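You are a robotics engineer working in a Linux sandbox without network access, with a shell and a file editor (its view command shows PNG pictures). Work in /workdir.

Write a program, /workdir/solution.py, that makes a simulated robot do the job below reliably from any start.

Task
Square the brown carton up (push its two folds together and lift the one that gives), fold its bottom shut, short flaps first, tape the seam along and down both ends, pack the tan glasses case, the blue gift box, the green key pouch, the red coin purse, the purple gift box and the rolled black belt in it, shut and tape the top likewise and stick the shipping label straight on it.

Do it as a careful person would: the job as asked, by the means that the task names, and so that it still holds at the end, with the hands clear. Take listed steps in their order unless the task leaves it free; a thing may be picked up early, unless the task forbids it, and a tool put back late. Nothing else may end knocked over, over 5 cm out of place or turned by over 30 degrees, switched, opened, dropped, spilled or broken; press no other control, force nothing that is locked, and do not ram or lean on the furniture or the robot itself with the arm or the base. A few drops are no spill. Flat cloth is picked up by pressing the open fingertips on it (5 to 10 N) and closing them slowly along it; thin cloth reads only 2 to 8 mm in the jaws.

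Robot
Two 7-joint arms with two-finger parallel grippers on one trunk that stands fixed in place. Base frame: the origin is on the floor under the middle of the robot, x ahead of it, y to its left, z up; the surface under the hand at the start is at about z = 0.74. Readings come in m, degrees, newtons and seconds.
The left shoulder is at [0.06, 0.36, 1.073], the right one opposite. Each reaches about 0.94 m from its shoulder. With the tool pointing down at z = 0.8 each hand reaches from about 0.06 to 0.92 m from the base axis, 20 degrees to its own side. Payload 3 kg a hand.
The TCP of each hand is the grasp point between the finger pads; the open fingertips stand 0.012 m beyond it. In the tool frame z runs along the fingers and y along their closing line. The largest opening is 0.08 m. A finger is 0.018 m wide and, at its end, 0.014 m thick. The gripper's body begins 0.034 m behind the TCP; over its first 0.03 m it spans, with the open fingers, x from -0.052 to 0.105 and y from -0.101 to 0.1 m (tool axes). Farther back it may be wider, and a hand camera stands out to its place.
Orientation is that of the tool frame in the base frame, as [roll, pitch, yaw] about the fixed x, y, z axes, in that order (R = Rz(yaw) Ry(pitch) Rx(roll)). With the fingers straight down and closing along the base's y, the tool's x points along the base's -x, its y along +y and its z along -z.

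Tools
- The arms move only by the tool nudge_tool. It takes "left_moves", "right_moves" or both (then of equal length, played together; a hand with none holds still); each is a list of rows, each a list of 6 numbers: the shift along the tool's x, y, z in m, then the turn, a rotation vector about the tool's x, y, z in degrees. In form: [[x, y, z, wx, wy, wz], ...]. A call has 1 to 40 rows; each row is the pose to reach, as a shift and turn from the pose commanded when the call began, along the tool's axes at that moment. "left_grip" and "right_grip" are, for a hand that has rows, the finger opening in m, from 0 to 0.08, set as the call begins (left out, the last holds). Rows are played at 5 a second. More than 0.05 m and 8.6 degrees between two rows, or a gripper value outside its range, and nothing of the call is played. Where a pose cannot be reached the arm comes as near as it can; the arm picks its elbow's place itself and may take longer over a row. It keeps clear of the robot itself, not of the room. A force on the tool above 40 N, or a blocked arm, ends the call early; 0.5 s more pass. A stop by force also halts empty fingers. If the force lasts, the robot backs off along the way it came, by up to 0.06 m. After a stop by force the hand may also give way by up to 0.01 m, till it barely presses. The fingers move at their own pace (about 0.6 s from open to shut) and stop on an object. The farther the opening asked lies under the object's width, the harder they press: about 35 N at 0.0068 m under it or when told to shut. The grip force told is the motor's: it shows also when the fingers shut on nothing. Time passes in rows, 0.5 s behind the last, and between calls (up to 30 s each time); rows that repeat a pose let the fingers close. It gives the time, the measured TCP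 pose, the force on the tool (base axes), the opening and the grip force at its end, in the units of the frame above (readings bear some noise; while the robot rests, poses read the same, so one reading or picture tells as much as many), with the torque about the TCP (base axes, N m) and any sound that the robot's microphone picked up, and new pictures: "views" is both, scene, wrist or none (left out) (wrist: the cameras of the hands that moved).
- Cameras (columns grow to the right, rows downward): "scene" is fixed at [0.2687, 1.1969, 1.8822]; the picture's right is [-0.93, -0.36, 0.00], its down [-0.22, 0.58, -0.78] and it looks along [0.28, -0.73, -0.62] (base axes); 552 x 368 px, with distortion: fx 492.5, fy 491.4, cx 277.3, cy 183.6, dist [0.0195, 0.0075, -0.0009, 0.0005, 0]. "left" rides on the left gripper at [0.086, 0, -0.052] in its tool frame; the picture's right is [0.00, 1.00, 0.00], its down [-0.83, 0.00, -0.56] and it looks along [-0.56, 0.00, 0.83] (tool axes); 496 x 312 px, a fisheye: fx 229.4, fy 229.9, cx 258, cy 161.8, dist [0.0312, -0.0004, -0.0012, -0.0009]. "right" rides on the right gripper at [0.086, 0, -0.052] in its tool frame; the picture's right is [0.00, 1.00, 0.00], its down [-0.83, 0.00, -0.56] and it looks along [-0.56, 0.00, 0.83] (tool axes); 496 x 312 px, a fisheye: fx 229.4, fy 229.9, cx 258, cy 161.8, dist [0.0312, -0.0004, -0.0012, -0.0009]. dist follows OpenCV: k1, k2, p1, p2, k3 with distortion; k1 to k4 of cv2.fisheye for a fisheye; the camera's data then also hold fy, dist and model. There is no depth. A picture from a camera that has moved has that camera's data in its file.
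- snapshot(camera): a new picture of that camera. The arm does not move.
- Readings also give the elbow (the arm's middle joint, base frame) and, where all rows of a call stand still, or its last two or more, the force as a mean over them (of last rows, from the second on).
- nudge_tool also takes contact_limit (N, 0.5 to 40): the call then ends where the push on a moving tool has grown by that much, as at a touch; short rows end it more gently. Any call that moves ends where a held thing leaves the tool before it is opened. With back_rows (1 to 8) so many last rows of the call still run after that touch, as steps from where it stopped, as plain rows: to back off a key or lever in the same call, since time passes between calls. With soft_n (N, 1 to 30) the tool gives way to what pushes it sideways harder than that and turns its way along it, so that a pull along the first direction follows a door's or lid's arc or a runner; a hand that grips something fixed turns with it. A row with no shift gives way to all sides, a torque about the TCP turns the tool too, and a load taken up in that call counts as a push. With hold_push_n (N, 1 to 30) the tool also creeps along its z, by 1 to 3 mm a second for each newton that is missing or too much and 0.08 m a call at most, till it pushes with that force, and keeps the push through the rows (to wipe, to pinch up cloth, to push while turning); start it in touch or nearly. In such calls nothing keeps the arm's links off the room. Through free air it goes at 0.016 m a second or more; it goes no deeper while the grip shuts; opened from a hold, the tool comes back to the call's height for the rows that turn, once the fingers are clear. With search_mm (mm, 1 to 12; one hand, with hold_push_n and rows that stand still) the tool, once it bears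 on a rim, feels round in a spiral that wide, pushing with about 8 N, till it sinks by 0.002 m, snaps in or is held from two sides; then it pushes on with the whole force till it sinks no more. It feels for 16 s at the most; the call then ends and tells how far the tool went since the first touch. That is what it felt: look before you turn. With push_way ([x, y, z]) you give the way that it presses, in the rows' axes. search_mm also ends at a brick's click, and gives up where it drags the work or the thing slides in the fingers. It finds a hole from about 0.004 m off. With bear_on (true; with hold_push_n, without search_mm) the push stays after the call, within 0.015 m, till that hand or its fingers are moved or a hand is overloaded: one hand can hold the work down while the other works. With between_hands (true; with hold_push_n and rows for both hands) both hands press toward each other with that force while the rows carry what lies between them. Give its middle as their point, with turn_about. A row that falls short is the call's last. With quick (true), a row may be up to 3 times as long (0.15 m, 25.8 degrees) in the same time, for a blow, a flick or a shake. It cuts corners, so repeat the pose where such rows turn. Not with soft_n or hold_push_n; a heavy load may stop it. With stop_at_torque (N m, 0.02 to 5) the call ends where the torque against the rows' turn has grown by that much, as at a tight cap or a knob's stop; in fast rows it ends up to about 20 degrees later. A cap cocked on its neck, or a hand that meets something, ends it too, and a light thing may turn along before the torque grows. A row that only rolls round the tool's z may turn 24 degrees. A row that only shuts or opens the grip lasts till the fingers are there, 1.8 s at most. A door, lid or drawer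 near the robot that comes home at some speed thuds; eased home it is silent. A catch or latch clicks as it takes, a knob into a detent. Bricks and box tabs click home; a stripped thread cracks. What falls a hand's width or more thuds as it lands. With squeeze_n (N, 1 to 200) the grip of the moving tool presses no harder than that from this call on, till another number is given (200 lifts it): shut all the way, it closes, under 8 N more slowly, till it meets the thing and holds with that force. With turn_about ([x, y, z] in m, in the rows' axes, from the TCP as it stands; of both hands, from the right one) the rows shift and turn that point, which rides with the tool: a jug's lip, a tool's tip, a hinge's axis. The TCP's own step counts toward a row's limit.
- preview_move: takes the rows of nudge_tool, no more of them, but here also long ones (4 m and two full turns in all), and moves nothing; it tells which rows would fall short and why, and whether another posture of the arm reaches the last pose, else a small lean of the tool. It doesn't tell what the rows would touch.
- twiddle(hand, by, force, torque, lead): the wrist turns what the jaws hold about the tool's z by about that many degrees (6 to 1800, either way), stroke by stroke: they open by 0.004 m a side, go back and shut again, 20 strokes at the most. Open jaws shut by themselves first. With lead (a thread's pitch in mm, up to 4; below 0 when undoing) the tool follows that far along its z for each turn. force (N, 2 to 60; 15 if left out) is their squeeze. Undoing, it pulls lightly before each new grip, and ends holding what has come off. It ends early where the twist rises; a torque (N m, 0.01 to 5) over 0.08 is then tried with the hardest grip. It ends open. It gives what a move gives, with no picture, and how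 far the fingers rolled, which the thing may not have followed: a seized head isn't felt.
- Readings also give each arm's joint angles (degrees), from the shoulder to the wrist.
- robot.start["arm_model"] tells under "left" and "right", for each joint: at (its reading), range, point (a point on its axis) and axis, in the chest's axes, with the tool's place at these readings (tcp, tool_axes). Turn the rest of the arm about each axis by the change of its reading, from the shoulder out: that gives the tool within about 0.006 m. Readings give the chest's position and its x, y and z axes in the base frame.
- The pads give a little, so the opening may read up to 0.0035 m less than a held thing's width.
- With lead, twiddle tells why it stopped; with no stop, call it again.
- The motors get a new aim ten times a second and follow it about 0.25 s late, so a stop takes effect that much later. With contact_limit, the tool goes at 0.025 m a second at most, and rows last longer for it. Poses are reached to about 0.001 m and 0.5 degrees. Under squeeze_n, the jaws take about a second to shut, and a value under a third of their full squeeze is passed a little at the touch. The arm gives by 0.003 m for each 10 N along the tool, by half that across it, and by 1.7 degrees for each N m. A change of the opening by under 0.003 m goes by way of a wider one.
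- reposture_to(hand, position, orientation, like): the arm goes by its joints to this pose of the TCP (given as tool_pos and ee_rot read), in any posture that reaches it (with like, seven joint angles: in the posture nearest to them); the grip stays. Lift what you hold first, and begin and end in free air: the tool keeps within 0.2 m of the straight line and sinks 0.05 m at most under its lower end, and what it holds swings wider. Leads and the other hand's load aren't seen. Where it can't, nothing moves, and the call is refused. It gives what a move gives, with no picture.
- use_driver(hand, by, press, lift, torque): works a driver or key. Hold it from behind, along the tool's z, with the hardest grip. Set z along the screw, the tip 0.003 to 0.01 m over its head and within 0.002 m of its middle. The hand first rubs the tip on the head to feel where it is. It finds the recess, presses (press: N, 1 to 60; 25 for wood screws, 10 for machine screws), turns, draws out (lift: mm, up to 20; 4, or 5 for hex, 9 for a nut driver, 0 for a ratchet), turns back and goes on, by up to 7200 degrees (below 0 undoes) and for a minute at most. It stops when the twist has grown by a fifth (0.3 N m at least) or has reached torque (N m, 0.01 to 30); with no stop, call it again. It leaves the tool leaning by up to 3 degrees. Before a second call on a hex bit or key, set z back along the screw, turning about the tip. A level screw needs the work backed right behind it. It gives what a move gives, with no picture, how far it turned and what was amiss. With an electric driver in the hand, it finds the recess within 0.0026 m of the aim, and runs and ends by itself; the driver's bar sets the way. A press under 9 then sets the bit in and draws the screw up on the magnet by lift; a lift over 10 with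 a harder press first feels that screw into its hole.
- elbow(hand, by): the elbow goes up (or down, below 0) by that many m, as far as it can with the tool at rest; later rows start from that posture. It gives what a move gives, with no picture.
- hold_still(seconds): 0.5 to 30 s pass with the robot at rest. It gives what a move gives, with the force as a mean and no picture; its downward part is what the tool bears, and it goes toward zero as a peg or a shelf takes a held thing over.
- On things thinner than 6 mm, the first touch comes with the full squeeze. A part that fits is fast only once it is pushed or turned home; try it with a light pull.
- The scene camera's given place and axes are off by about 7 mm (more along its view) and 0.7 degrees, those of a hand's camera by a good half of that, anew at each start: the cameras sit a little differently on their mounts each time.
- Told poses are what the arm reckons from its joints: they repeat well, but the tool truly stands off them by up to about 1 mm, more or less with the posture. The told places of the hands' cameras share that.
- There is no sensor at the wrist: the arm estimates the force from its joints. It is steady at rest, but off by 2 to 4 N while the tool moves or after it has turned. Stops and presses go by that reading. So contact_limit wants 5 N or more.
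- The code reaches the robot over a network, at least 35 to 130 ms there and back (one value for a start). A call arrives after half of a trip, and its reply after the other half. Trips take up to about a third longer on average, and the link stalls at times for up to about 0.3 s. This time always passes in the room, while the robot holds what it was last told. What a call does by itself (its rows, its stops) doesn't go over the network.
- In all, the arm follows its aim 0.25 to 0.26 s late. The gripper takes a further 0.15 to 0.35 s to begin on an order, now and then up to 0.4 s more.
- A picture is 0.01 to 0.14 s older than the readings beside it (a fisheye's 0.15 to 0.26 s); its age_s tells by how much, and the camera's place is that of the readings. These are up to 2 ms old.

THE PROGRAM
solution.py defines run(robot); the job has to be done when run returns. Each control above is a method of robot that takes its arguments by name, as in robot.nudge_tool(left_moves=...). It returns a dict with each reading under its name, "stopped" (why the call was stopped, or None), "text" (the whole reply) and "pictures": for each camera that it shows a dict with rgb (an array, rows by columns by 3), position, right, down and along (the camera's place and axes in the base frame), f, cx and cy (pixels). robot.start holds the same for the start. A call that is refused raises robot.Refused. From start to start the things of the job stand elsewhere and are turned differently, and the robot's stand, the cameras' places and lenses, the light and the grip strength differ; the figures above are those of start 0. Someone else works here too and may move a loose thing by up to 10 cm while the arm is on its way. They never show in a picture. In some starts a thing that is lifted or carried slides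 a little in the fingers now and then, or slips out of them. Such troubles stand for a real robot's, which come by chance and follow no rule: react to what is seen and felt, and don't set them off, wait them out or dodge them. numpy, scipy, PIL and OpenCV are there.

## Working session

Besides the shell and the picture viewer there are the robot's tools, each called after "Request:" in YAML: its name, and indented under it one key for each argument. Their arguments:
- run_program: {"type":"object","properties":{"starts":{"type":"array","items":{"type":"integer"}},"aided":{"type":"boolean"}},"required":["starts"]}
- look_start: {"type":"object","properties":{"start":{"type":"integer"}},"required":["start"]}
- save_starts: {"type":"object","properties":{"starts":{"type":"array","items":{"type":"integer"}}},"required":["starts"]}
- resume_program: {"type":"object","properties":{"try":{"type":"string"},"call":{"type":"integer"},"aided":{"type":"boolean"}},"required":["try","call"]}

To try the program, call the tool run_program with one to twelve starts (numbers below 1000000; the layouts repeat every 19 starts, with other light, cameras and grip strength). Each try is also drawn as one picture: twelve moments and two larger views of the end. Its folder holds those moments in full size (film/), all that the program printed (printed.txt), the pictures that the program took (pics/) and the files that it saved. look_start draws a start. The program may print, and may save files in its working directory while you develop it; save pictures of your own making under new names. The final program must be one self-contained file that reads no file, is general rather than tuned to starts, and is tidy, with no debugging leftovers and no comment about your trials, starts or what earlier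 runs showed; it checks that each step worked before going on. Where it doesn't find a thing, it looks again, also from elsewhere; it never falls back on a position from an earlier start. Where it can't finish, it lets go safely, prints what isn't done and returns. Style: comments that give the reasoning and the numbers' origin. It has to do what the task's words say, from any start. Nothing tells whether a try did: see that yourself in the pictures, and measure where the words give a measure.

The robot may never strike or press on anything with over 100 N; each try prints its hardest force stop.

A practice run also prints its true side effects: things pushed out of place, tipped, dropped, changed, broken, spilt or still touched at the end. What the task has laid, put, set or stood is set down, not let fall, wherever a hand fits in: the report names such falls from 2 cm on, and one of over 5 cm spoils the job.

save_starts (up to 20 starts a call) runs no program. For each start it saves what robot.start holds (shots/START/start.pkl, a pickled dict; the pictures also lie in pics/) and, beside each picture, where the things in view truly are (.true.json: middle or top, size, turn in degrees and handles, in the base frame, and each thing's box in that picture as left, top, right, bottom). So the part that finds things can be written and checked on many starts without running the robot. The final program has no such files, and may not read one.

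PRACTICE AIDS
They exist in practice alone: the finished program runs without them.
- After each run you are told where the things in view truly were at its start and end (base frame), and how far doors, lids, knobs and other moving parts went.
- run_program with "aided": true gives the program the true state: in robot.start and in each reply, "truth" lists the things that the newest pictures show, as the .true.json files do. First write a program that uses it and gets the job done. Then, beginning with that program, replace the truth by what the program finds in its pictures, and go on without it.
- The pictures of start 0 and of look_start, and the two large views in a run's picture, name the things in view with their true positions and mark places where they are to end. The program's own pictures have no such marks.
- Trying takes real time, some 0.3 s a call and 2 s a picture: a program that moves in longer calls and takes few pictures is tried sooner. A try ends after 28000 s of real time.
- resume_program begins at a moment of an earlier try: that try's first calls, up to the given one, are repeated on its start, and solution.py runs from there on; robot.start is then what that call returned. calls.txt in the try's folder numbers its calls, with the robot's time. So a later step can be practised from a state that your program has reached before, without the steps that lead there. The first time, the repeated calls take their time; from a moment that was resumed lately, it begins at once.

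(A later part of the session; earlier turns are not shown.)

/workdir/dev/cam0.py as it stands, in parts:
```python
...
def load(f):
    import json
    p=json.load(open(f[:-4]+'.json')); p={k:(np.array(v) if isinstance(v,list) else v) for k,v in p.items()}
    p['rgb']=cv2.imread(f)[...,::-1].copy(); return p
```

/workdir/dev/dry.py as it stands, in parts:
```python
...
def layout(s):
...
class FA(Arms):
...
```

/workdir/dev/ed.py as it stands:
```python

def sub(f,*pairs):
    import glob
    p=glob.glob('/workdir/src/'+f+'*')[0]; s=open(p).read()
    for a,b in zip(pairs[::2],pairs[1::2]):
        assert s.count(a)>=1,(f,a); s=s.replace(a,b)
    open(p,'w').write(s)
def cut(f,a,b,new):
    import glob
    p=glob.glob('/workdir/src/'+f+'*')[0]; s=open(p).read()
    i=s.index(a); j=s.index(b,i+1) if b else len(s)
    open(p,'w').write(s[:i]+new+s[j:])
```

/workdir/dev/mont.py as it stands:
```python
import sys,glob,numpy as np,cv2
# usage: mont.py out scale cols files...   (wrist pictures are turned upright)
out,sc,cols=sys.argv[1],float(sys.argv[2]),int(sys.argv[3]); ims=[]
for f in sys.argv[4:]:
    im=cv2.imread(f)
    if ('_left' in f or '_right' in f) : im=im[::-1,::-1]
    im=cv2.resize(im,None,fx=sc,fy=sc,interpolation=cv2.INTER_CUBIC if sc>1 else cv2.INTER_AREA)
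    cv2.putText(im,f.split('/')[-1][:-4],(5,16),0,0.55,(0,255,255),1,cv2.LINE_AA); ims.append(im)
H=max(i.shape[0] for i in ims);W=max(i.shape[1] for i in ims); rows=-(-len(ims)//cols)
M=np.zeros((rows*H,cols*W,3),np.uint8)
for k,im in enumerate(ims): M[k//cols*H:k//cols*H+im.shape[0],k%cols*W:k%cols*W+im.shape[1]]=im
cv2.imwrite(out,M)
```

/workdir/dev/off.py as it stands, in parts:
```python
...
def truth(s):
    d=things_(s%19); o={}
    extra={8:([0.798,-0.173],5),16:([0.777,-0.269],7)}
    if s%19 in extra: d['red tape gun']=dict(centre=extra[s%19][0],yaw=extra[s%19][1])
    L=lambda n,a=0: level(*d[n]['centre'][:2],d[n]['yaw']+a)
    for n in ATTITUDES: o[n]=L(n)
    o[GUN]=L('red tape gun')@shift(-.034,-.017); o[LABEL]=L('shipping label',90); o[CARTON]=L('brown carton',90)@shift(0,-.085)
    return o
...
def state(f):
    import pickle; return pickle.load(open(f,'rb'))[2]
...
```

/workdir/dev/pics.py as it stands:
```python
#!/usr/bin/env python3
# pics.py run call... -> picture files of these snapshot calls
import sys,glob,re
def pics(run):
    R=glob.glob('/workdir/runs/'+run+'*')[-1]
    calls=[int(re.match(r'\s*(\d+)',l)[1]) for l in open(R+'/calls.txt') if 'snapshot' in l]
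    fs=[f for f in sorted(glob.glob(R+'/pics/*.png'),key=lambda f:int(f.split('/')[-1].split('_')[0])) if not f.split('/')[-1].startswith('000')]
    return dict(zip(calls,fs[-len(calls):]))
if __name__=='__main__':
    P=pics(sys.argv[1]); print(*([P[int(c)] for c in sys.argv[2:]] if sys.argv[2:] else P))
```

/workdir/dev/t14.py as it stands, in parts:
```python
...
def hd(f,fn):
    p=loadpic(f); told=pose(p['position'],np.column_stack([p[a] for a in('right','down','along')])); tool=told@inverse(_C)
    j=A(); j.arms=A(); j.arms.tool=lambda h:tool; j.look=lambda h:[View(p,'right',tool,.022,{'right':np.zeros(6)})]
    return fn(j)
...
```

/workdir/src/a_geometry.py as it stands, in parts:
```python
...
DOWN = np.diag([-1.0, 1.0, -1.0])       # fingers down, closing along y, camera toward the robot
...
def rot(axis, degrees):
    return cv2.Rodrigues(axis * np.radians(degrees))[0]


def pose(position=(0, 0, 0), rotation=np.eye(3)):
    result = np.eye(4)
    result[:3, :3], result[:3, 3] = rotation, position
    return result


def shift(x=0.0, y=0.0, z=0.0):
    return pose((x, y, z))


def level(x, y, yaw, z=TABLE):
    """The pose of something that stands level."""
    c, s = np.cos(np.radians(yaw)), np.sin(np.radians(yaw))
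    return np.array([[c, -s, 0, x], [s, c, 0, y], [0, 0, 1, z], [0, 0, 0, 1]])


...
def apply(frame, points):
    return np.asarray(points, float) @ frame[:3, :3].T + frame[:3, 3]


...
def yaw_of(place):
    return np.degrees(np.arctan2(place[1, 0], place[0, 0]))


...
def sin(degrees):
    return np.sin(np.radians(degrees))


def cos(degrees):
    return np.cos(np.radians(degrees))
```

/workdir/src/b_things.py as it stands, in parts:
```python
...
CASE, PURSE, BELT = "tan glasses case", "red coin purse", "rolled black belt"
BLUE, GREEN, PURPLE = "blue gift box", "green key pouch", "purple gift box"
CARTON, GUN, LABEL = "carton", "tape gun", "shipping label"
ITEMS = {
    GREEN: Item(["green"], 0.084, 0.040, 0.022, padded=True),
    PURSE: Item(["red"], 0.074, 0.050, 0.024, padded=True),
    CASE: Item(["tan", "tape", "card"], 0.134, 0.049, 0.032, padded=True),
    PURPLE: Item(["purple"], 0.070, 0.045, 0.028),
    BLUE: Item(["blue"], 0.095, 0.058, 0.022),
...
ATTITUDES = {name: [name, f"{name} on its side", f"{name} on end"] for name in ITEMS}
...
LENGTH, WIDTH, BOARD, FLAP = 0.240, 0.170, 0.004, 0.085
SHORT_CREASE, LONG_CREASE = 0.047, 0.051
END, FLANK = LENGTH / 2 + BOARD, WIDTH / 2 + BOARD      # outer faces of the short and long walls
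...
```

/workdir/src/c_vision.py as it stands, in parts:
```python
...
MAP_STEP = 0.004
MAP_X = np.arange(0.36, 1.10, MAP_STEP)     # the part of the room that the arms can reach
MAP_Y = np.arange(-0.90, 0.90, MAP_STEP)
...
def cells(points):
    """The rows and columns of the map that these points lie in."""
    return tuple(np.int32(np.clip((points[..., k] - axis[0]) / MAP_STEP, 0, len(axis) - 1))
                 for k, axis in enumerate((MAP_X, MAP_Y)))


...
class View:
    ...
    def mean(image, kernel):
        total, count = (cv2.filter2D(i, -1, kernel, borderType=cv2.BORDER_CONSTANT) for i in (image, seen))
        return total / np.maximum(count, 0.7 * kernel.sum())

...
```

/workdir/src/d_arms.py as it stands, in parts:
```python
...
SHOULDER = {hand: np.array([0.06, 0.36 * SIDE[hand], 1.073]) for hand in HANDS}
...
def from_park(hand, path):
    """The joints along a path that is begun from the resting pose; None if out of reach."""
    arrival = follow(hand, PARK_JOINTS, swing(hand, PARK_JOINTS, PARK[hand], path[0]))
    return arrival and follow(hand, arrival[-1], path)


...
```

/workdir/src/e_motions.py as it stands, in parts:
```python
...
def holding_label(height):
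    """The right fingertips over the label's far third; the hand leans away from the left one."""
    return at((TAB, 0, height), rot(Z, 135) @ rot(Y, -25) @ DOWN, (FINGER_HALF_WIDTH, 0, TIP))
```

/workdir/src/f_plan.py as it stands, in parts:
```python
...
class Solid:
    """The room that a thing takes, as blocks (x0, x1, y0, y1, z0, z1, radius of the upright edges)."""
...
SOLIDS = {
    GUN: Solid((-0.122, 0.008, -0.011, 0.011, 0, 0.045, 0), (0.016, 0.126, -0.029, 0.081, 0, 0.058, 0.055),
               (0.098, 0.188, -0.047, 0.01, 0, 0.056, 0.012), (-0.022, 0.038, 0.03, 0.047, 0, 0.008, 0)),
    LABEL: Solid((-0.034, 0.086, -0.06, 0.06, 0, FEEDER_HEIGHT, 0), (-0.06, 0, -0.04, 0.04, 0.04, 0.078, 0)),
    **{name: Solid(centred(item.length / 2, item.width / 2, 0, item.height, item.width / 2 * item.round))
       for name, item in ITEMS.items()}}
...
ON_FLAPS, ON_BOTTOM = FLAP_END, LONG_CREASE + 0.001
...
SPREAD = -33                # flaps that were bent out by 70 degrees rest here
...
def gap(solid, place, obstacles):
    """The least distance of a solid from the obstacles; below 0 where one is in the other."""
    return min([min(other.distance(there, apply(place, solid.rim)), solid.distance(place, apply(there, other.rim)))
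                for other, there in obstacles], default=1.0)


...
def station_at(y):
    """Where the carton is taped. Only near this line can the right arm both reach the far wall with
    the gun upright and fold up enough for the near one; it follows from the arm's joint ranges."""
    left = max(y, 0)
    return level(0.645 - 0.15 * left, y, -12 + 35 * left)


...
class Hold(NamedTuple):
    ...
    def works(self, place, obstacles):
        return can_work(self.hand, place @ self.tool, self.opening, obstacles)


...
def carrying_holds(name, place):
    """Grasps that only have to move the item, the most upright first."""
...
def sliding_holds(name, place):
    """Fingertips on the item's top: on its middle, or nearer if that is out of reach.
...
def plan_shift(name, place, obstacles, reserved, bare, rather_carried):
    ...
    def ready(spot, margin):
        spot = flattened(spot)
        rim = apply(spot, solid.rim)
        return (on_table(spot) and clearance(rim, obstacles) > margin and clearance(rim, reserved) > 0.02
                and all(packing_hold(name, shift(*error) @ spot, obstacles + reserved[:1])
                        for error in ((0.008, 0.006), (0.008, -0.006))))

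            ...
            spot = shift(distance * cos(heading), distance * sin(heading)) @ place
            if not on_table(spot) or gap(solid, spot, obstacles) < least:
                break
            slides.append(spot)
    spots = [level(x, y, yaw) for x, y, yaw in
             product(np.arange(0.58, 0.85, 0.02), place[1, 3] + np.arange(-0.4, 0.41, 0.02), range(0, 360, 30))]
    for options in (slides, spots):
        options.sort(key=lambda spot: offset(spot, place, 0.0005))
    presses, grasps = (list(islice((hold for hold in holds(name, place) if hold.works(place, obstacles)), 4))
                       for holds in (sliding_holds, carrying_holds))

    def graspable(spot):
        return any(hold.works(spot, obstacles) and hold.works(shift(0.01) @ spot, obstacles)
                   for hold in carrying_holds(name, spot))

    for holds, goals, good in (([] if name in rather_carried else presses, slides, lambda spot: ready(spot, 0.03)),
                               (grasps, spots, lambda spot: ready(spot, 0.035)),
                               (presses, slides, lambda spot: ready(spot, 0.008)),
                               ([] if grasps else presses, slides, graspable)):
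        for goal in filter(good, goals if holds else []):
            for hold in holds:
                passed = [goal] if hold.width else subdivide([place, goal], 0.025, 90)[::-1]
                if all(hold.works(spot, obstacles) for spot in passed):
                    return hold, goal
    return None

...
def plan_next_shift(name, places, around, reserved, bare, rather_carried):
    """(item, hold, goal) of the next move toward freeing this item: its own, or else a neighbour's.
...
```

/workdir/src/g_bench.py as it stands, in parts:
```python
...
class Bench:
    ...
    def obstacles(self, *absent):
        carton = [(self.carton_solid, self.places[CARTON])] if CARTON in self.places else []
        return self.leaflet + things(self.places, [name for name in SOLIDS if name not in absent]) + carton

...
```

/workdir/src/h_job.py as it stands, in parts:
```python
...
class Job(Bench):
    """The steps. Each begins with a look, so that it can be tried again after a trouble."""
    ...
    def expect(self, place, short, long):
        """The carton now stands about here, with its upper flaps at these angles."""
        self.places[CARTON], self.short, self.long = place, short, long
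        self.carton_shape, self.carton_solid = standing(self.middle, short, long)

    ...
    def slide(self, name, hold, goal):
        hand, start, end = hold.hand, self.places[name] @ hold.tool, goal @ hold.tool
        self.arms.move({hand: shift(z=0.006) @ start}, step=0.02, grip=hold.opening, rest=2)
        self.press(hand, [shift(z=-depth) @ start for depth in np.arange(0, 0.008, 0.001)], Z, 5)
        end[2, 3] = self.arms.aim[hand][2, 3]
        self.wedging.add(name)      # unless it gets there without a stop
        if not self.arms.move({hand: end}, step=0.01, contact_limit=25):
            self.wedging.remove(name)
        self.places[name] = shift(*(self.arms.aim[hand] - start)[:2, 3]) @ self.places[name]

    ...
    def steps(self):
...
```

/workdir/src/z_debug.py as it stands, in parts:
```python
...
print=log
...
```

Request:
run_program:
  starts: [313,304]
  aided: true

```text
start 313: the program ran to its end; ended at 104 s after 49 calls; force stops 0; side effects: none; picture: runs/073_start313/film.png
truly, at the start (base frame, m): tan glasses case middle [0.744, 0.478, 0.756], turned 60.0 degrees; brown carton inside top [0.624, 0.141, 0.828], turned -95.0 degrees; blue gift box middle [0.792, -0.396, 0.751], turned 83.0 degrees; green key pouch middle [0.67, -0.42, 0.751], turned -43.0 degrees; red coin purse middle [0.912, 0.235, 0.752], turned 1.0 degrees; purple gift box middle [0.931, -0.327, 0.754], turned -76.0 degrees; rolled black belt middle [0.623, 0.406, 0.755], turned -162.0 degrees; shipping label middle [0.853, 0.395, 0.815], turned -93.0 degrees; brown carton left bottom flap middle [0.582, 0.18, 0.749], turned to 0.0 degrees (shut 90.0, open 0.0); brown carton left wall middle [0.671, 0.172, 0.749], turned to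 2.0 degrees (shut 90.0, open 0.0); brown carton back bottom flap middle [0.56, -0.024, 0.752], turned to 0.0 degrees (shut 90.0, open 0.0); brown carton front bottom flap middle [0.575, 0.145, 0.742], turned to 0.0 degrees (shut 90.0, open 0.0); brown carton back wall middle [0.654, -0.032, 0.752], turned to 178.0 degrees (shut 90.0, open 0.0); brown carton left top flap middle [0.761, 0.164, 0.749], turned to 0.0 degrees (shut 90.0, open 0.0); brown carton front top flap middle [0.762, 0.129, 0.742], turned to 0.0 degrees (shut 90.0, open 0.0); label feeder middle [0.879, 0.393, 0.777], turned -93.0 degrees
truly, at the end (base frame, m): brown carton middle [0.62, 0.157, 0.742], turned -90.0 degrees; tan glasses case middle [0.744, 0.478, 0.756], turned 60.0 degrees; brown carton inside top [0.575, 0.156, 0.828], turned -90.0 degrees; blue gift box middle [0.792, -0.396, 0.751], turned 83.0 degrees; green key pouch middle [0.67, -0.42, 0.751], turned -43.0 degrees; red coin purse middle [0.821, 0.224, 0.752], turned -90.0 degrees; purple gift box middle [0.931, -0.327, 0.754], turned -76.0 degrees; rolled black belt middle [0.623, 0.406, 0.755], turned -162.0 degrees; brown carton left top flap middle [0.71, 0.192, 0.749], turned to 0.0 degrees (shut 90.0, open 0.0); label feeder middle [0.879, 0.393, 0.777], turned -93.0 degrees; brown carton front top flap middle [0.714, 0.157, 0.742], turned to 0.0 degrees (shut 90.0, open 0.0); brown carton left wall middle [0.62, 0.192, 0.749], turned to 2.0 degrees (shut 90.0, open 0.0); brown carton back top flap middle [0.715, -0.012, 0.752], turned to 0.0 degrees (shut 90.0, open 0.0); brown carton left bottom flap middle [0.53, 0.191, 0.748], turned to 0.2 degrees (shut 90.0, open 0.0); brown carton front bottom flap middle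 [0.526, 0.156, 0.742], turned to 0.1 degrees (shut 90.0, open 0.0); order book middle [1.078, 0.45, 0.749], turned -95.0 degrees
truly, parts that move: brown carton left bottom flap turns from 90 (shut) to 0 (open) degrees: 0 at the start, 0 to 0.2 on the way, 0.2 at the end; brown carton left wall turns from 90 (shut) to 0 (open) degrees: 2 at the start, 2 to 2 on the way, 2 at the end; brown carton back bottom flap turns from 90 (shut) to 0 (open) degrees: 0 at the start, 0 to 0 on the way, 0 at the end; brown carton front bottom flap turns from 90 (shut) to 0 (open) degrees: 0 at the start, 0 to 0.1 on the way, 0.1 at the end; brown carton back wall turns from 90 (shut) to 0 (open) degrees: 178 at the start, 178 to 178 on the way, 178 at the end; brown carton left top flap turns from 90 (shut) to 0 (open) degrees: 0 at the start, 0 to 0 on the way, 0 at the end; brown carton front top flap turns from 90 (shut) to 0 (open) degrees: 0 at the start, 0 to 0 on the way, 0 at the end; brown carton back top flap turns from 90 (shut) to 0 (open) degrees: 0 at the start, 0 to 0 on the way, 0 at the end

start 304: the program ran to its end; ended at 155 s after 74 calls; force stops 0; side effects: none; picture: runs/073_start304/film.png
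truly, at the start (base frame, m): tan glasses case middle [0.753, 0.232, 0.756], turned 85.0 degrees; brown carton inside top [0.665, 0.004, 0.828], turned -105.0 degrees; blue gift box middle [0.856, -0.623, 0.751], turned 150.0 degrees; green key pouch middle [0.818, -0.505, 0.751], turned -62.0 degrees; red coin purse middle [0.904, -0.104, 0.752], turned -137.0 degrees; purple gift box middle [0.62, -0.58, 0.754], turned 58.0 degrees; rolled black belt middle [0.667, 0.213, 0.755], turned -47.0 degrees; shipping label middle [0.876, 0.267, 0.815], turned -102.0 degrees; brown carton right bottom flap middle [0.568, -0.182, 0.745], turned to -0.0 degrees (shut 90.0, open 0.0); brown carton back bottom flap middle [0.573, -0.147, 0.752], turned to 0.0 degrees (shut 90.0, open 0.0); brown carton right wall middle [0.655, -0.205, 0.745], turned to 2.0 degrees (shut 90.0, open 0.0); brown carton back wall middle [0.664, -0.171, 0.752], turned to 178.0 degrees (shut 90.0, open 0.0); brown carton right top flap middle [0.742, -0.228, 0.745], turned to -0.0 degrees (shut 90.0, open 0.0); brown carton left bottom flap middle [0.63, 0.05, 0.749], turned to 0.0 degrees (shut 90.0, open 0.0); brown carton back top flap middle [0.755, -0.195, 0.752], turned to 0.0 degrees (shut 90.0, open 0.0); red tape gun middle [0.784, -0.36, 0.769], turned -8.0 degrees
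truly, at the end (base frame, m): brown carton middle [0.629, -0.004, 0.742], turned -94.0 degrees; tan glasses case middle [0.723, 0.344, 0.756], turned 84.0 degrees; brown carton inside top [0.584, -0.001, 0.828], turned -94.0 degrees; blue gift box middle [0.856, -0.623, 0.751], turned 150.0 degrees; green key pouch middle [0.818, -0.505, 0.751], turned -62.0 degrees; red coin purse middle [0.64, -0.45, 0.752], turned -120.0 degrees; purple gift box middle [0.62, -0.58, 0.754], turned 58.0 degrees; rolled black belt middle [0.636, 0.268, 0.755], turned -47.0 degrees; shipping label middle [0.876, 0.267, 0.815], turned -102.0 degrees; brown carton left wall middle [0.631, 0.031, 0.749], turned to 2.0 degrees (shut 90.0, open 0.0); label feeder middle [0.901, 0.261, 0.777], turned -102.0 degrees; brown carton left bottom flap middle [0.542, 0.038, 0.748], turned to 0.2 degrees (shut 90.0, open 0.0); brown carton left top flap middle [0.721, 0.024, 0.749], turned to 0.0 degrees (shut 90.0, open 0.0); brown carton front bottom flap middle [0.535, 0.003, 0.742], turned to 0.1 degrees (shut 90.0, open 0.0); brown carton front top flap middle [0.722, -0.011, 0.742], turned to 0.0 degrees (shut 90.0, open 0.0); brown carton right wall middle [0.613, -0.209, 0.745], turned to 2.0 degrees (shut 90.0, open 0.0)
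truly, parts that move: brown carton right bottom flap turns from 90 (shut) to 0 (open) degrees: -0 at the start, -0 to -0 on the way, 0 at the end; brown carton back bottom flap turns from 90 (shut) to 0 (open) degrees: 0 at the start, 0 to 0 on the way, 0 at the end; brown carton right wall turns from 90 (shut) to 0 (open) degrees: 2 at the start, 2 to 2 on the way, 2 at the end; brown carton back wall turns from 90 (shut) to 0 (open) degrees: 178 at the start, 178 to 178 on the way, 178 at the end; brown carton right top flap turns from 90 (shut) to 0 (open) degrees: -0 at the start, -0 to -0 on the way, -0 at the end; brown carton left bottom flap turns from 90 (shut) to 0 (open) degrees: 0 at the start, 0 to 0.2 on the way, 0.2 at the end; brown carton back top flap turns from 90 (shut) to 0 (open) degrees: 0 at the start, 0 to 0 on the way, 0 at the end; brown carton front bottom flap turns from 90 (shut) to 0 (open) degrees: 0 at the start, 0 to 0.1 on the way, 0.1 at the end
```

```bash
cd /workdir; grep -v '^ c' runs/073_start304/log.txt | cut -c1-150; grep -v '^ c' runs/073_start313/log.txt | cut -c1-150; sed -n 10,100p runs/072_start304/calls.txt | awk '{printf "%s:%s:%s ", $1,$2,substr($4,1,1)}'; cat > dev/t15.py <<'E'
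exec(open('/workdir/dev/off.py').read())
import pickle
st=state(sorted(glob.glob('runs/073_start313/state_*.pkl'),key=lambda f:int(f.split('_')[-1][:-4]))[-1])
b=Job.__new__(Job); b.__dict__.update(st)
L=[]
for d,p in st['leaflet']: c=Solid.__new__(Solid); c.__dict__=d; L.append((c,p))
b.leaflet=L
im=cv2.cvtColor(np.uint8(b.bare*155+100),cv2.COLOR_GRAY2BGR); im=cv2.resize(im,None,fx=3,fy=3,interpolation=0)
for so,p in b.obstacles():
    for q in apply(p,so.rim): cv2.circle(im,(int(3*(q[1]-MAP_Y[0])/MAP_STEP),int(3*(q[0]-MAP_X[0])/MAP_STEP)),1,(0,0,255),-1)
cv2.imwrite('v/a.png',im[::-1,::-1])
b.middle=ON_BOTTOM; b.expect(level(.638,.005,-90),SPREAD,SPREAD)
for n in (BLUE,PURSE,GREEN,CASE): del b.places[n]
n=PURPLE; P=b.places[n]; print(P[:2,3],np.hypot(*(P[:3,3]-SHOULDER['right'])[:2]),b.bare[cells(apply(P,SOLIDS[n].rim))].mean(),gap(SOLIDS[n],P,b.obstacles(n)))
print(len([h for h in sliding_holds(n,P) if h.works(P,b.obstacles(n))]),len([h for h in carrying_holds(n,P) if h.works(P,b.obstacles(n))]))
print(plan_next_shift(n,b.places,b.obstacles,b.obstacles()[-1:],b.bare,set()))
E
python3 dev/t15.py
```

```text
STEP 0 look over the table @0
SURVEY 6 cart(-1 1 0) tape(-1 1 1) ship(-1 0 -0) gree(-1 1 -2) red (-1 1 0) tan (-1 0 -0) purp(-1 1 -0) blue(-0 1 0) roll(-1 -0 -0)
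STEP 1 make room round the carton @9
LOC carton (685 -88 -15.1) err(-1 1 -0) off 0 f0.88
LOC carton (622 -88 -4.5) err(-2 1 -0) off 7 f0.87
SHIFT red coin purse right slide 859 -128 740
LOC red (903 -106 43.2) err(-1 -2 0) off 2 f1.00
LOC red (857 -129 43.5) err(-1 -2 1) off 3 f1.00
SHIFT red coin purse right carry 640 -449 740
LOC red (857 -124 42.3) err(-1 3 -1) off 6 f1.00
LOC red (638 -448 59.3) err(-2 2 -1) off 3 f0.95
SHIFT tan glasses case left slide 721 348 740
LOC tan (752 234 -95.2) err(-1 2 -0) off 1 f1.00
LOC tan (721 346 -95.7) err(-2 2 0) off 3 f1.00
SHIFT rolled black belt left slide 631 273 740
LOC rolled (665 215 -53.4) err(-2 2 -0) off 2 f0.96
LOC rolled (634 270 -53.4) err(-2 2 -0) off 4 f1.00
END @74
STEP 0 look over the table @0
SURVEY 6 cart(0 -1 -0) tape(-0 -1 0) ship(-1 -1 0) gree(-2 -1 -0) red (-0 -0 1) tan (-0 -0 0) purp(-0 -1 3) blue(-1 -1 0) roll(-1 0 -0)
STEP 1 make room round the carton @9
LOC carton (660 51 -5.2) err(-0 -1 -0) off 1 f0.85
LOC carton (620 71 0.2) err(-0 -1 0) off 5 f0.88
SHIFT red coin purse left slide 909 225 740
LOC red (912 237 0.4) err(0 2 -1) off 4 f1.00
LOC red (906 225 0.8) err(-0 1 -1) off 4 f1.00
SHIFT red coin purse left carry 820 225 740
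LOC red (905 224 1.8) err(-1 -0 -0) off 2 f1.00
LOC red (821 225 -89.5) err(-0 1 0) off 1 f1.00
END @49
10:30.5:n 11:30.7:s 12:30.9:s 13:34.1:n 14:36.4:n 15:38.2:n 16:39.4:n 17:42.5:n 18:42.6:s 19:42.9:s 20:50.6:n 21:56.8:n 22:57.0:s 23:59.0:n 24:59.8:n 25:61.5:n 26:62.8:n 27:64.0:n 28:65.3:n 29:67.9:n 30:69.4:n 31:70.8:n 32:70.9:s 33:80.2:n 34:84.8:n 35:85.0:s 36:86.5:n 37:88.9:n 38:90.6:n 39:91.8:n 40:96.7:n 41:97.8:n 42:99.7:n 43:100.9:n 44:102.4:n 45:103.6:n 46:103.8:s 47:109.2:n 48:110.8:r 49:113.9:n 50:114.0:s 51:116.0:n 52:116.8:n 53:118.4:n 54:119.7:n 55:120.9:n 56:122.2:n 57:123.4:n 58:128.9:n 59:130.3:n 60:131.9:n 61:132.1:s 62:138.3:n 63:141.4:n 64:141.5:s 65:143.5:n 66:144.3:n 67:146.0:n 68:147.2:n 69:148.5:n 70:149.7:n 71:151.0:n 72:152.2:n 73:153.5:n 74:154.7:n 75:155.6:n 76:156.4:n 77:157.2:n 78:158.1:n 79:158.9:n 80:159.8:n 81:160.7:n 82:161.9:n 83:162.8:n 84:164.2:n 85:167.3:n 86:171.9:n 87:172.1:s 88:172.3:s 89:175.8:n 90:176.1:s 91:176.3:s 92:179.5:n 93:181.8:n 94:182.8:n 95:183.9:n 96:187.0:n 97:187.1:s 98:187.4:s 99:195.6:n 100:198.7:n Traceback (most recent call last):
  File "/workdir/dev/t15.py", line 9, in <module>
    for so,p in b.obstacles():
                ~~~~~~~~~~~^^
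  File "/workdir/src/g_bench.py", line 44, in obstacles
    carton = [(self.carton_solid, self.places[CARTON])] if CARTON in self.places else []
               ^^^^^^^^^^^^^^^^^
AttributeError: 'Job' object has no attribute 'carton_solid'
```

View /workdir/v/a.png

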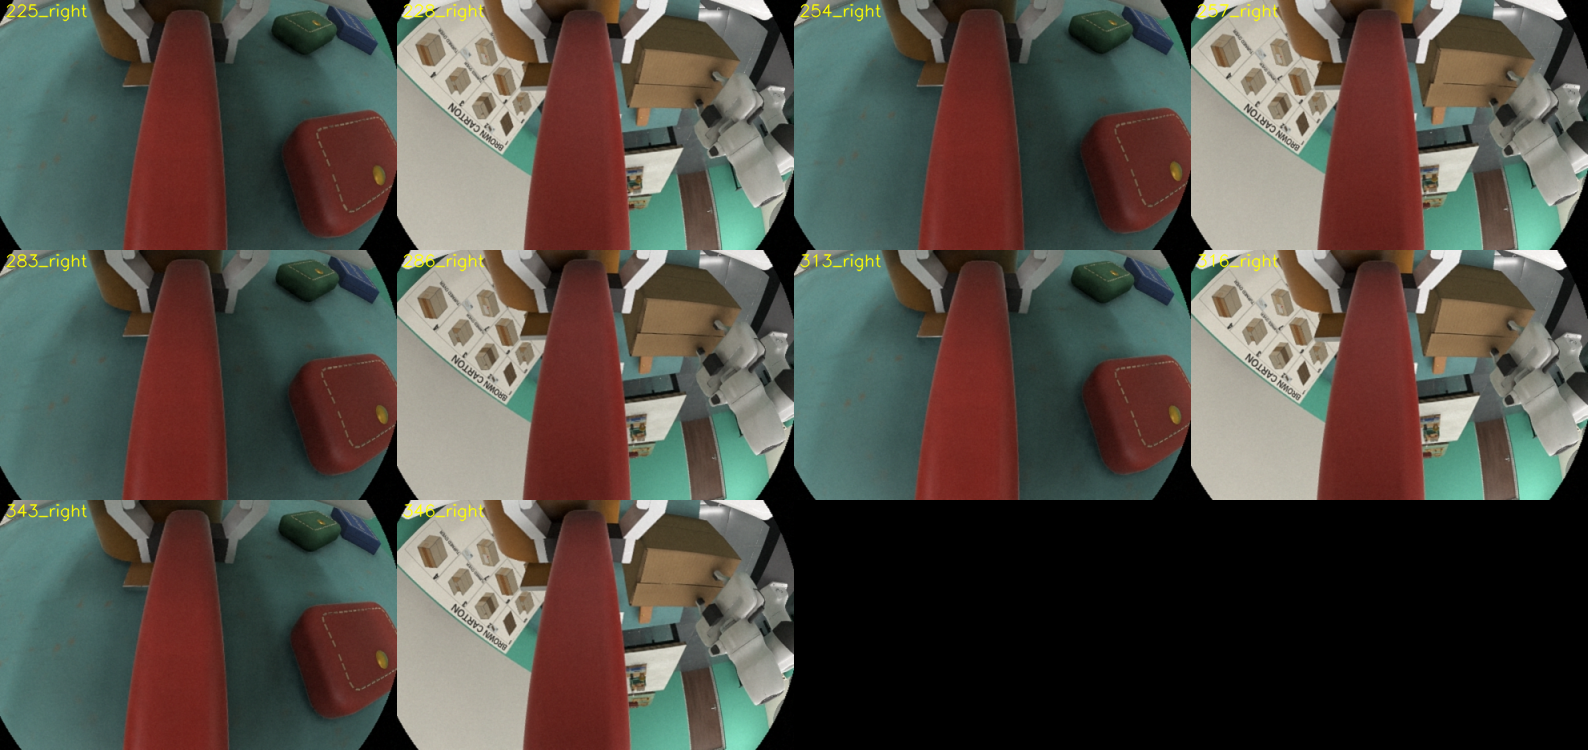

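```bash
cd /workdir; sed -i 's/^b.leaflet=L/b.leaflet=L; b.carton_solid=FLAT_SOLID/' dev/t15.py; python3 dev/t15.py; grep -A14 'SHIFT rolled' runs/073_start304/log.txt | cut -c1-100
```

```text
[ 0.93080915 -0.32815898] 0.8713910916124463 1.0 0.02803918202133168
213 0
None
SHIFT rolled black belt left slide 631 273 740
 c62 t137 |L 560 380 1080 F0,0,-2 w80 
 c63 t140 |L 679 213 852 F-1,1,-2 w80 
LOC rolled (665 215 -53.4) err(-2 2 -0) off 2 f0.96
 c65 t142 |L 659 216 790 F0,0,-2 w3 
 c66 t143 |L 659 216 790 F0,0,-2 w3 
 c67 t144 |L 659 216 784 F-1,-1,-1 w3 
 c68 t146 |L 660 216 783 F-2,0,0 w3 
 c69 t147 |L 660 216 783 F-2,0,2 w3 
 c70 t148 |L 660 216 783 F-3,0,5 w3 
 c71 t152 |L 627 273 784 F3,-2,1 w3 
 c72 t153 |L 644 274 848 F1,1,-2 w3 
 c73 t155 |L 644 274 848 F1,1,-2 w80 
LOC rolled (634 270 -53.4) err(-2 2 -0) off 4 f1.00
END @74
```

View /workdir/v/a.png

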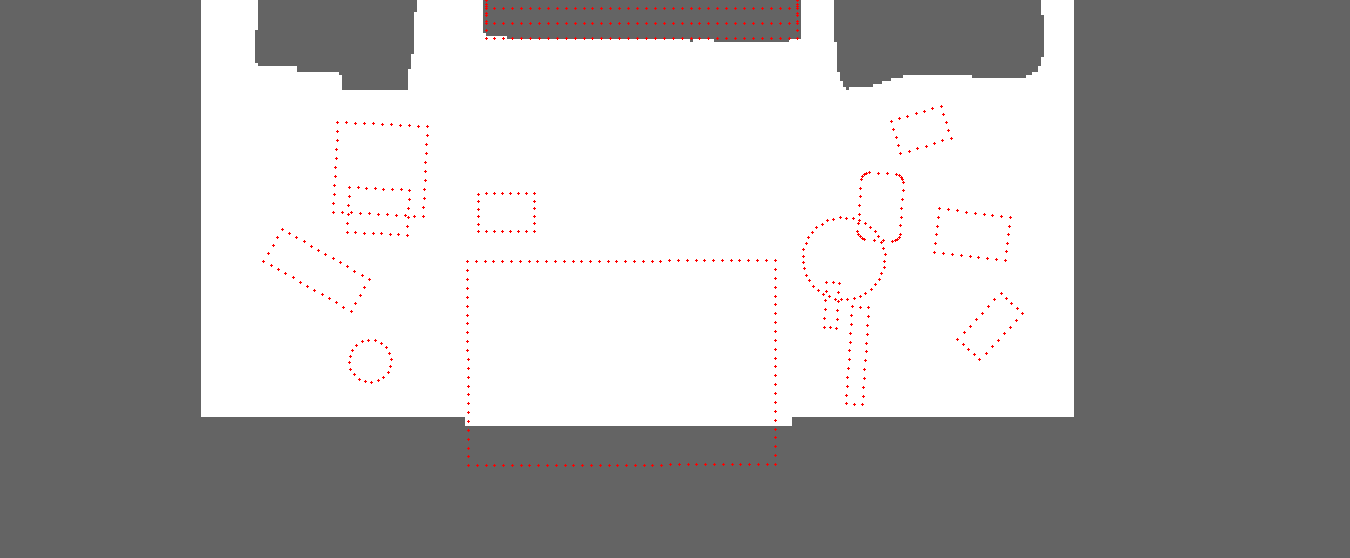

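```bash
cd /workdir; nproc; cat > dev/plan.py <<'E'
# planner only: plan.py "range(..)": k<1000: real layout k%19 jittered (k>=500: plus a moved item); k>=1000 random mixtures with a moved item
exec(open('/workdir/dev/dry.py').read().split("if __name__")[0])
class Fast(Dry):
    def travel(s,*a,**k): pass
    def park(s,*a): pass
    def note(s,*a): pass
FA.play=lambda s,rows,opt: s.aim.update(rows[-1])
def sim(k):
    global print
    print=lambda *a: None; t0=time.process_time(); r=np.random.default_rng(k)
    P=layout(k%19 if k<1000 else k); P={n:shift(*r.normal(size=2)*.002)@p@level(0,0,r.normal()*(2 if n in ITEMS else .7),0) for n,p in P.items()}
    j=Fast(P); o=''; j.k=k%19 if k<1000 else k; j.rng=r; j.victim=j.rng.choice(list(ATTITUDES)) if k>=500 else None
    for j.i,(t,f) in enumerate(j.steps()[:18]):
        try: f()
        except Trouble as e:
            import pickle; o='TROUBLE %d %s'%(j.i,e); pickle.dump(dict(places=j.places,bare=j.bare,leaflet=[(c.__dict__,p) for c,p in j.leaflet],i=j.i,station=j.station),open('/workdir/v/fail_%d.pkl'%k,'wb')); break
    return k,time.process_time()-t0,j.shifts,o,j.notes
if __name__=='__main__':
    from multiprocessing import Pool
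    R=[]
    for r in Pool(2).imap(sim,eval(sys.argv[1])):
        R.append(r)
        if r[3] or r[1]>60: print(r[0],r[0]%19,'t%.0f'%r[1],*r[2:],flush=True)
    print(len(R),'failed',sum(bool(r[3]) for r in R),'time %.1f shifts %.2f'%tuple(np.mean([r[1:3] for r in R],0)))
E
time OMP_NUM_THREADS=1 python3 dev/plan.py "range(76)"
```

```text
2
76 failed 0 time 5.1 shifts 2.91
real	3m15.790s
user	6m24.868s
sys	0m0.147s
```

```bash
cd /workdir; cat >> dev/t15.py <<'E'
obs=b.obstacles(n); solid=SOLIDS[n]; place=P
H=[h for h in sliding_holds(n,P) if h.works(P,obs)]
for h in H[:6]: T=P@h.tool; print(np.round(T[:3,3],3),np.round(T[:3,0],2),np.round(T[:3,2],2))
for heading in range(0,360,15):
    o=''
    for d in np.arange(.01,.2,.01):
        spot=shift(d*cos(heading),d*sin(heading))@place
        if not b.bare[cells(apply(spot,solid.rim))].all(): o+='B';break
        if gap(solid,spot,obs)<.008: o+='G';break
        g=any(h.works(spot,obs) and h.works(shift(.01)@spot,obs) for h in carrying_holds(n,spot))
        o+=' %s%d'%('g' if g else '.',sum(h.works(spot,obs) for h in H[:4]))
    print(heading,o)
print(b.places[GUN][:2,3],yaw_of(b.places[GUN]),truth(9)[GUN][:2,3],yaw_of(truth(9)[GUN]),yaw_of(P),yaw_of(truth(9)[n]))
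E
python3 dev/t15.py
```

```text
[ 0.93080915 -0.32815898] 0.8713910916124463 1.0 0.02803918202133168
213 0
None
[ 0.934 -0.339  0.787] [0.85 0.22 0.47] [ 0.51 -0.19 -0.84]
[ 0.934 -0.339  0.787] [-0.85 -0.22 -0.47] [ 0.51 -0.19 -0.84]
[ 0.93  -0.342  0.785] [-0.85  0.03 -0.53] [ 0.51 -0.19 -0.84]
[ 0.935 -0.341  0.785] [0.81 0.26 0.53] [ 0.54 -0.   -0.84]
[ 0.939 -0.333  0.788] [ 0.22 -0.97  0.14] [ 0.54 -0.   -0.84]
[ 0.939 -0.333  0.788] [-0.22  0.97 -0.14] [ 0.54 -0.   -0.84]
0  .0 .0 .0 .0B
15  .0 .0 .0 .0B
30  .0 .0 .0 .0B
45  .0 .0 .0 .0 .0B
60  .1 .0 .0 .0 .0 .0 .0B
75  .1 .0 .0 .0 .0 .0 .0 .0 .0B
90  .2 .1 .0 .0 .0 .0 .0 .0 .0 .0 .0 .0 .0 .0 .0 .0 .0 .0 .0
105  .2 .1 .0 .0 .0 .0 .0 .0 .0 .0 .0 .0 .0 .0 .0 .0 .0 .0 .0
120  .1 .1 .0G
135  .2 .0G
150  .2 .0G
165  .2 .0G
180  .3 .1G
195  .3 .1G
210  .3 .1 .0 .0 .0 .0 .0 .0 .0 g0 g1 g1 g1 g2 g4 g4 g4 g4 g4
225  .3 .1 .1 .0 .0 .0 .0 .0 .1 g1 g4 g4 g4 g4 g4 g4 g4 g4 g4
240  .3 .1 .1 .1 .1 .1 .1 .3 g4 g4 g4 g4 g4 g4 g4 g4 g4 g4B
255  .3 .3 .3 .3 .1 .1 .4 .4 .4 .4 .4 .4 .4 .4 .4 .4B
270  .3 .3 .3 .4 .4 .4 .4 .4 .4 .4 .4 .1 .1 .1 .0 .0B
285  .4 .2 .0 .0 .0 .0 .0 .0 .0 .0 .0 .0 .0 .0 .0 .0B
300  .2 .0 .0 .0 .0 .0 .0B
315  .0 .0 .0 .0 .0B
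330  .0 .0 .0 .0B
345  .0 .0 .0 .0B
[ 0.68645922 -0.24697177] -3.5796631068526747 [ 0.68689696 -0.24558687] -4.0 -73.06863481360863 -76.0
```

```bash
cd /workdir; python3 - <<'E'
exec(open('/workdir/dev/ed.py').read())
sub('f_','''    presses, grasps = (list(islice((hold for hold in holds(name, place) if hold.works(place, obstacles)), 4))
                       for holds in (sliding_holds, carrying_holds))
''','''    # The first few holds are the most upright; in a tight spot a wide choice is needed, as one must fit all the way.
    presses, grasps = (list(islice((hold for hold in holds(name, place) if hold.works(place, obstacles)), count))
                       for holds, count in ((sliding_holds, 200), (carrying_holds, 4)))
''','''(([] if name in rather_carried else presses, slides''','''(([] if name in rather_carried else presses[:4], slides''',
'(presses, slides, lambda spot: ready(spot, 0.008))','(presses[::5], slides, lambda spot: ready(spot, 0.008))')
sub('h_','for depth in np.arange(0, 0.008, 0.001)], Z, 5)','for depth in np.arange(0, 0.014, 0.001)], Z, 5)')
E
time python3 dev/t15.py | head -14; python3 dev/mont.py v/a.png 1 3 $(python3 dev/pics.py 072_start304 64 87 104)
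```

```text
[ 0.93080915 -0.32815898] 0.8713910916124463 1.0 0.02803918202133168
213 0
('purple gift box', Hold(hand='right', tool=array([[-0.98727174, -0.0116801 ,  0.15861301,  0.00679521],
       [ 0.07364752,  0.85035431,  0.52103128,  0.00669047],
       [-0.14096295,  0.52608091, -0.83867057,  0.04775001],
       [ 0.        ,  0.        ,  0.        ,  1.        ]]), opening=0.004, width=0.0), array([[ 0.29122593,  0.9566543 ,  0.        ,  0.86009848],
       [-0.9566543 ,  0.29122593,  0.        , -0.39886966],
       [ 0.        ,  0.        ,  1.        ,  0.74      ],
       [ 0.        ,  0.        ,  0.        ,  1.        ]]))
[ 0.934 -0.339  0.787] [0.85 0.22 0.47] [ 0.51 -0.19 -0.84]
[ 0.934 -0.339  0.787] [-0.85 -0.22 -0.47] [ 0.51 -0.19 -0.84]
[ 0.93  -0.342  0.785] [-0.85  0.03 -0.53] [ 0.51 -0.19 -0.84]
[ 0.935 -0.341  0.785] [0.81 0.26 0.53] [ 0.54 -0.   -0.84]
[ 0.939 -0.333  0.788] [ 0.22 -0.97  0.14] [ 0.54 -0.   -0.84]
real	0m31.582s
user	0m31.698s
sys	0m0.068s
```

View /workdir/v/a.png

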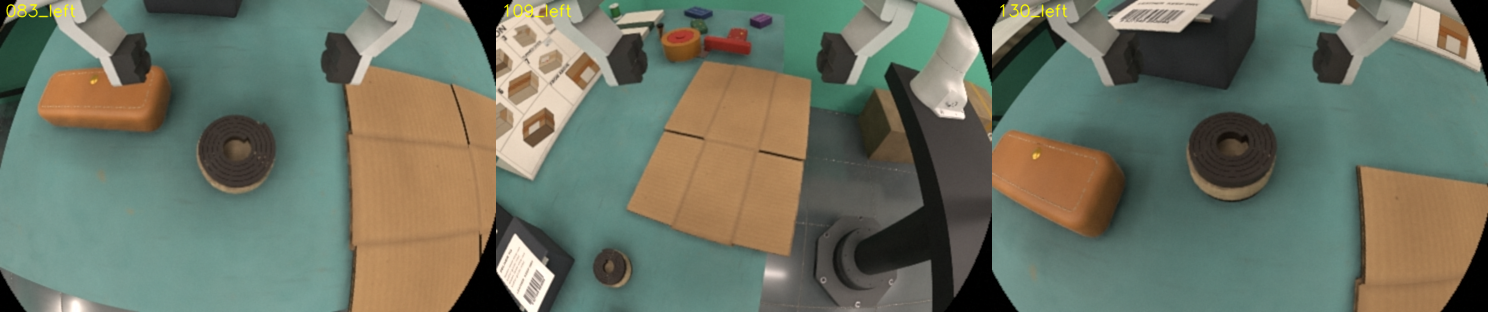

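```bash
cd /workdir; python3 - <<'E'
exec(open('/workdir/dev/ed.py').read())
sub('h_','for depth in np.arange(0, 0.014, 0.001)], Z, 5)','for depth in np.arange(0, 0.008, 0.001)], Z, 5)')
import sys,json; sys.path.insert(0,'dev')
from pics import pics
P=pics('072_start308')
for l in open('runs/072_start308/calls.txt').read().split('\n')[-88:-1]:
    n=int(l.split()[0]); print(n,l.split()[1],l.split()[3][:4],*([P[n].split('/')[-1],[round(x,3) for x in json.load(open(P[n][:-4]+'.json'))['position']]] if n in P else []),end=' | ')
E
```

```text
402 1051.9 nudg | 403 1056.8 nudg | 404 1056.9 snap 452_left.png [0.578, 0.432, 1.091] | 405 1057.0 snap 453_right.png [0.579, -0.118, 1.093] | 406 1061.8 nudg | 407 1063.4 repo | 408 1066.3 nudg | 409 1066.4 snap 457_left.png [0.835, 0.227, 0.965] | 410 1071.1 nudg | 411 1071.2 snap 459_left.png [0.367, 0.184, 0.996] | 412 1074.3 nudg | 413 1078.9 nudg | 414 1078.9 snap 462_left.png [0.581, 0.432, 1.093] | 415 1079.1 snap 463_right.png [0.581, -0.118, 1.093] | 416 1083.8 nudg | 417 1086.7 nudg | 418 1086.8 snap 466_left.png [0.811, 0.628, 1.031] | 419 1088.6 nudg | 420 1090.6 nudg | 421 1093.4 nudg | 422 1095.8 nudg | 423 1097.3 nudg | 424 1100.9 nudg | 425 1102.8 nudg | 426 1102.9 snap 474_left.png [0.755, 0.637, 0.994] | 427 1107.6 nudg | 428 1107.6 snap 477_left.png [0.608, 0.201, 1.075] | 429 1107.8 snap 478_right.png [0.593, -0.162, 1.098] | 430 1109.6 nudg | 431 1113.2 nudg | 432 1115.8 nudg | 433 1116.6 nudg | 434 1118.3 nudg | 435 1119.5 nudg | 436 1120.6 nudg | 437 1121.8 nudg | 438 1122.9 nudg | 439 1125.0 nudg | 440 1127.0 nudg | 441 1128.2 nudg | 442 1128.9 nudg | 443 1129.6 nudg | 444 1130.4 nudg | 445 1131.7 nudg | 446 1132.5 nudg | 447 1135.2 nudg | 448 1138.8 nudg | 449 1139.9 nudg | 450 1145.1 nudg | 451 1146.5 repo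 | 452 1151.0 nudg | 453 1151.1 snap 502_left.png [0.583, 0.432, 1.092] | 454 1151.2 snap 503_right.png [0.583, -0.117, 1.092] | 455 1156.1 nudg | 456 1159.1 nudg | 457 1159.1 snap 506_left.png [0.608, 0.202, 1.073] | 458 1159.3 snap 507_right.png [0.595, -0.161, 1.098] | 459 1160.5 nudg | 460 1164.1 nudg | 461 1166.8 nudg | 462 1167.6 nudg | 463 1169.3 nudg | 464 1170.5 nudg | 465 1171.6 nudg | 466 1172.8 nudg | 467 1174.9 nudg | 468 1177.8 nudg | 469 1182.9 nudg | 470 1187.5 nudg | 471 1189.0 nudg | 472 1193.6 nudg | 473 1195.1 nudg | 474 1199.7 nudg | 475 1201.2 nudg | 476 1205.8 nudg | 477 1207.5 nudg | 478 1212.1 nudg | 479 1213.6 nudg | 480 1218.2 nudg | 481 1219.7 nudg | 482 1224.3 nudg | 483 1229.7 nudg | 484 1229.7 snap 535_left.png [0.583, 0.433, 1.092] | 485 1229.9 snap 536_right.png [0.582, -0.116, 1.093] | 486 1230.1 snap 537_left.png [0.583, 0.433, 1.092] | 487 1230.2 snap 538_right.png [0.582, -0.116, 1.093] | 488 1235.0 nudg | 
```

```bash
cd /workdir; cat > dev/t16.py <<'E'
exec(open('/workdir/dev/off.py').read())
np.set_printoptions(suppress=True,precision=0)
for y in (-.08,0,.08,.16):
    st=station_at(y); site=st@shift(z=ON_BOTTOM+LONG_CREASE)@shift(0,-FLANK/2,BOARD/2)
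    w=site@pose((0,-.19,.2),rot(Z,90)@DOWN)
    q=from_park('right',[w,site@shift(.03,-.03)@holding_label(.06),site@holding_label(-.008)])
    print(y,q and q[-1],(site@holding_label(0))[:3,3]*1000,(site@holding_label(0))[:3,2]*100)
E
python3 dev/t16.py; grep -h -A22 '^STEP 23' runs/06*_start{175,156}/log.txt | cut -c1-130 | head -50; python3 dev/mont.py v/a.png 1 3 runs/072_start308/pics/{477_left,478_right,502_left,506_left,507_right,538_right}.png
```

```text
-0.08 [   6.   39.   11.   96.   20.   55. -121.] [ 671. -129.  860.] [-23.  35. -91.]
0 [   9.   44.   16.   90.   17.   54. -113.] [671. -49. 860.] [-23.  35. -91.]
0.08 [  13.   50.   20.   81.   11.   56. -106.] [662.  32. 860.] [-25.  34. -91.]
0.16 [ 18.  58.  25.  67.   5.  60. -99.] [652. 114. 860.] [-26.  33. -91.]
STEP 23 put the tape gun back @401
 c402 t1079 |R 720 -99 879 F0,0,-4 w22 T-0.0,0.3,-0.1 w21.8 
 c403 t1081 |R 721 -99 780 F1,0,-5 w22 T0.1,0.3,-0.1 w21.8 
 c404 t1082 |R 722 -99 770 F-1,1,0 w22 T-0.5,-0.5,0.0 w21.8 
 c405 t1084 |R 721 -99 769 F0,-1,0 w45 
 c406 t1085 |R 721 -100 839 F-1,2,-1 w45 
STEP 24 lay the label on the top @406
 c407 t1090 |L 592 348 1040 F-1,-6,-2 w80 |R 592 -34 1040 F-3,-5,-1 w80 
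 c408 snap ftf=90 rw=88
LOC carton (624 157 -6.6) err(-1 -0 0) off 1 f0.83
 c410 t1095 |R 561 -380 1081 F-1,0,1 w80 
 c411 t1096 reposture_to |R 560 -380 1080 F-2,-1,-1 w80 
 c412 t1100 |L 807 542 979 F-3,-4,0 w80 
 c413 snap lw=88
LOC shipping (840 537 -7.9) err(1 -1 -1) off 3 f0.83
 c414 t1102 |L 793 544 825 F-2,-2,0 w62 
 c415 t1104 |L 812 540 826 F-3,-1,-1 w62 
 c416 t1106 |L 807 542 836 F0,-2,-1 w43 
 c417 t1108 |L 804 542 840 F-2,-3,-2 w22 
 c418 t1110 |L 802 542 842 F-4,-3,-1 w0 
 c419 t1113 |L 779 545 860 F0,-1,-1 w0 
 c420 t1115 |L 773 546 952 F-1,-3,-2 w0 
 c422 t1120 |L 626 112 1032 F0,-2,-2 w0 |R 597 -76 1046 F-3,-3,0 w80 
```

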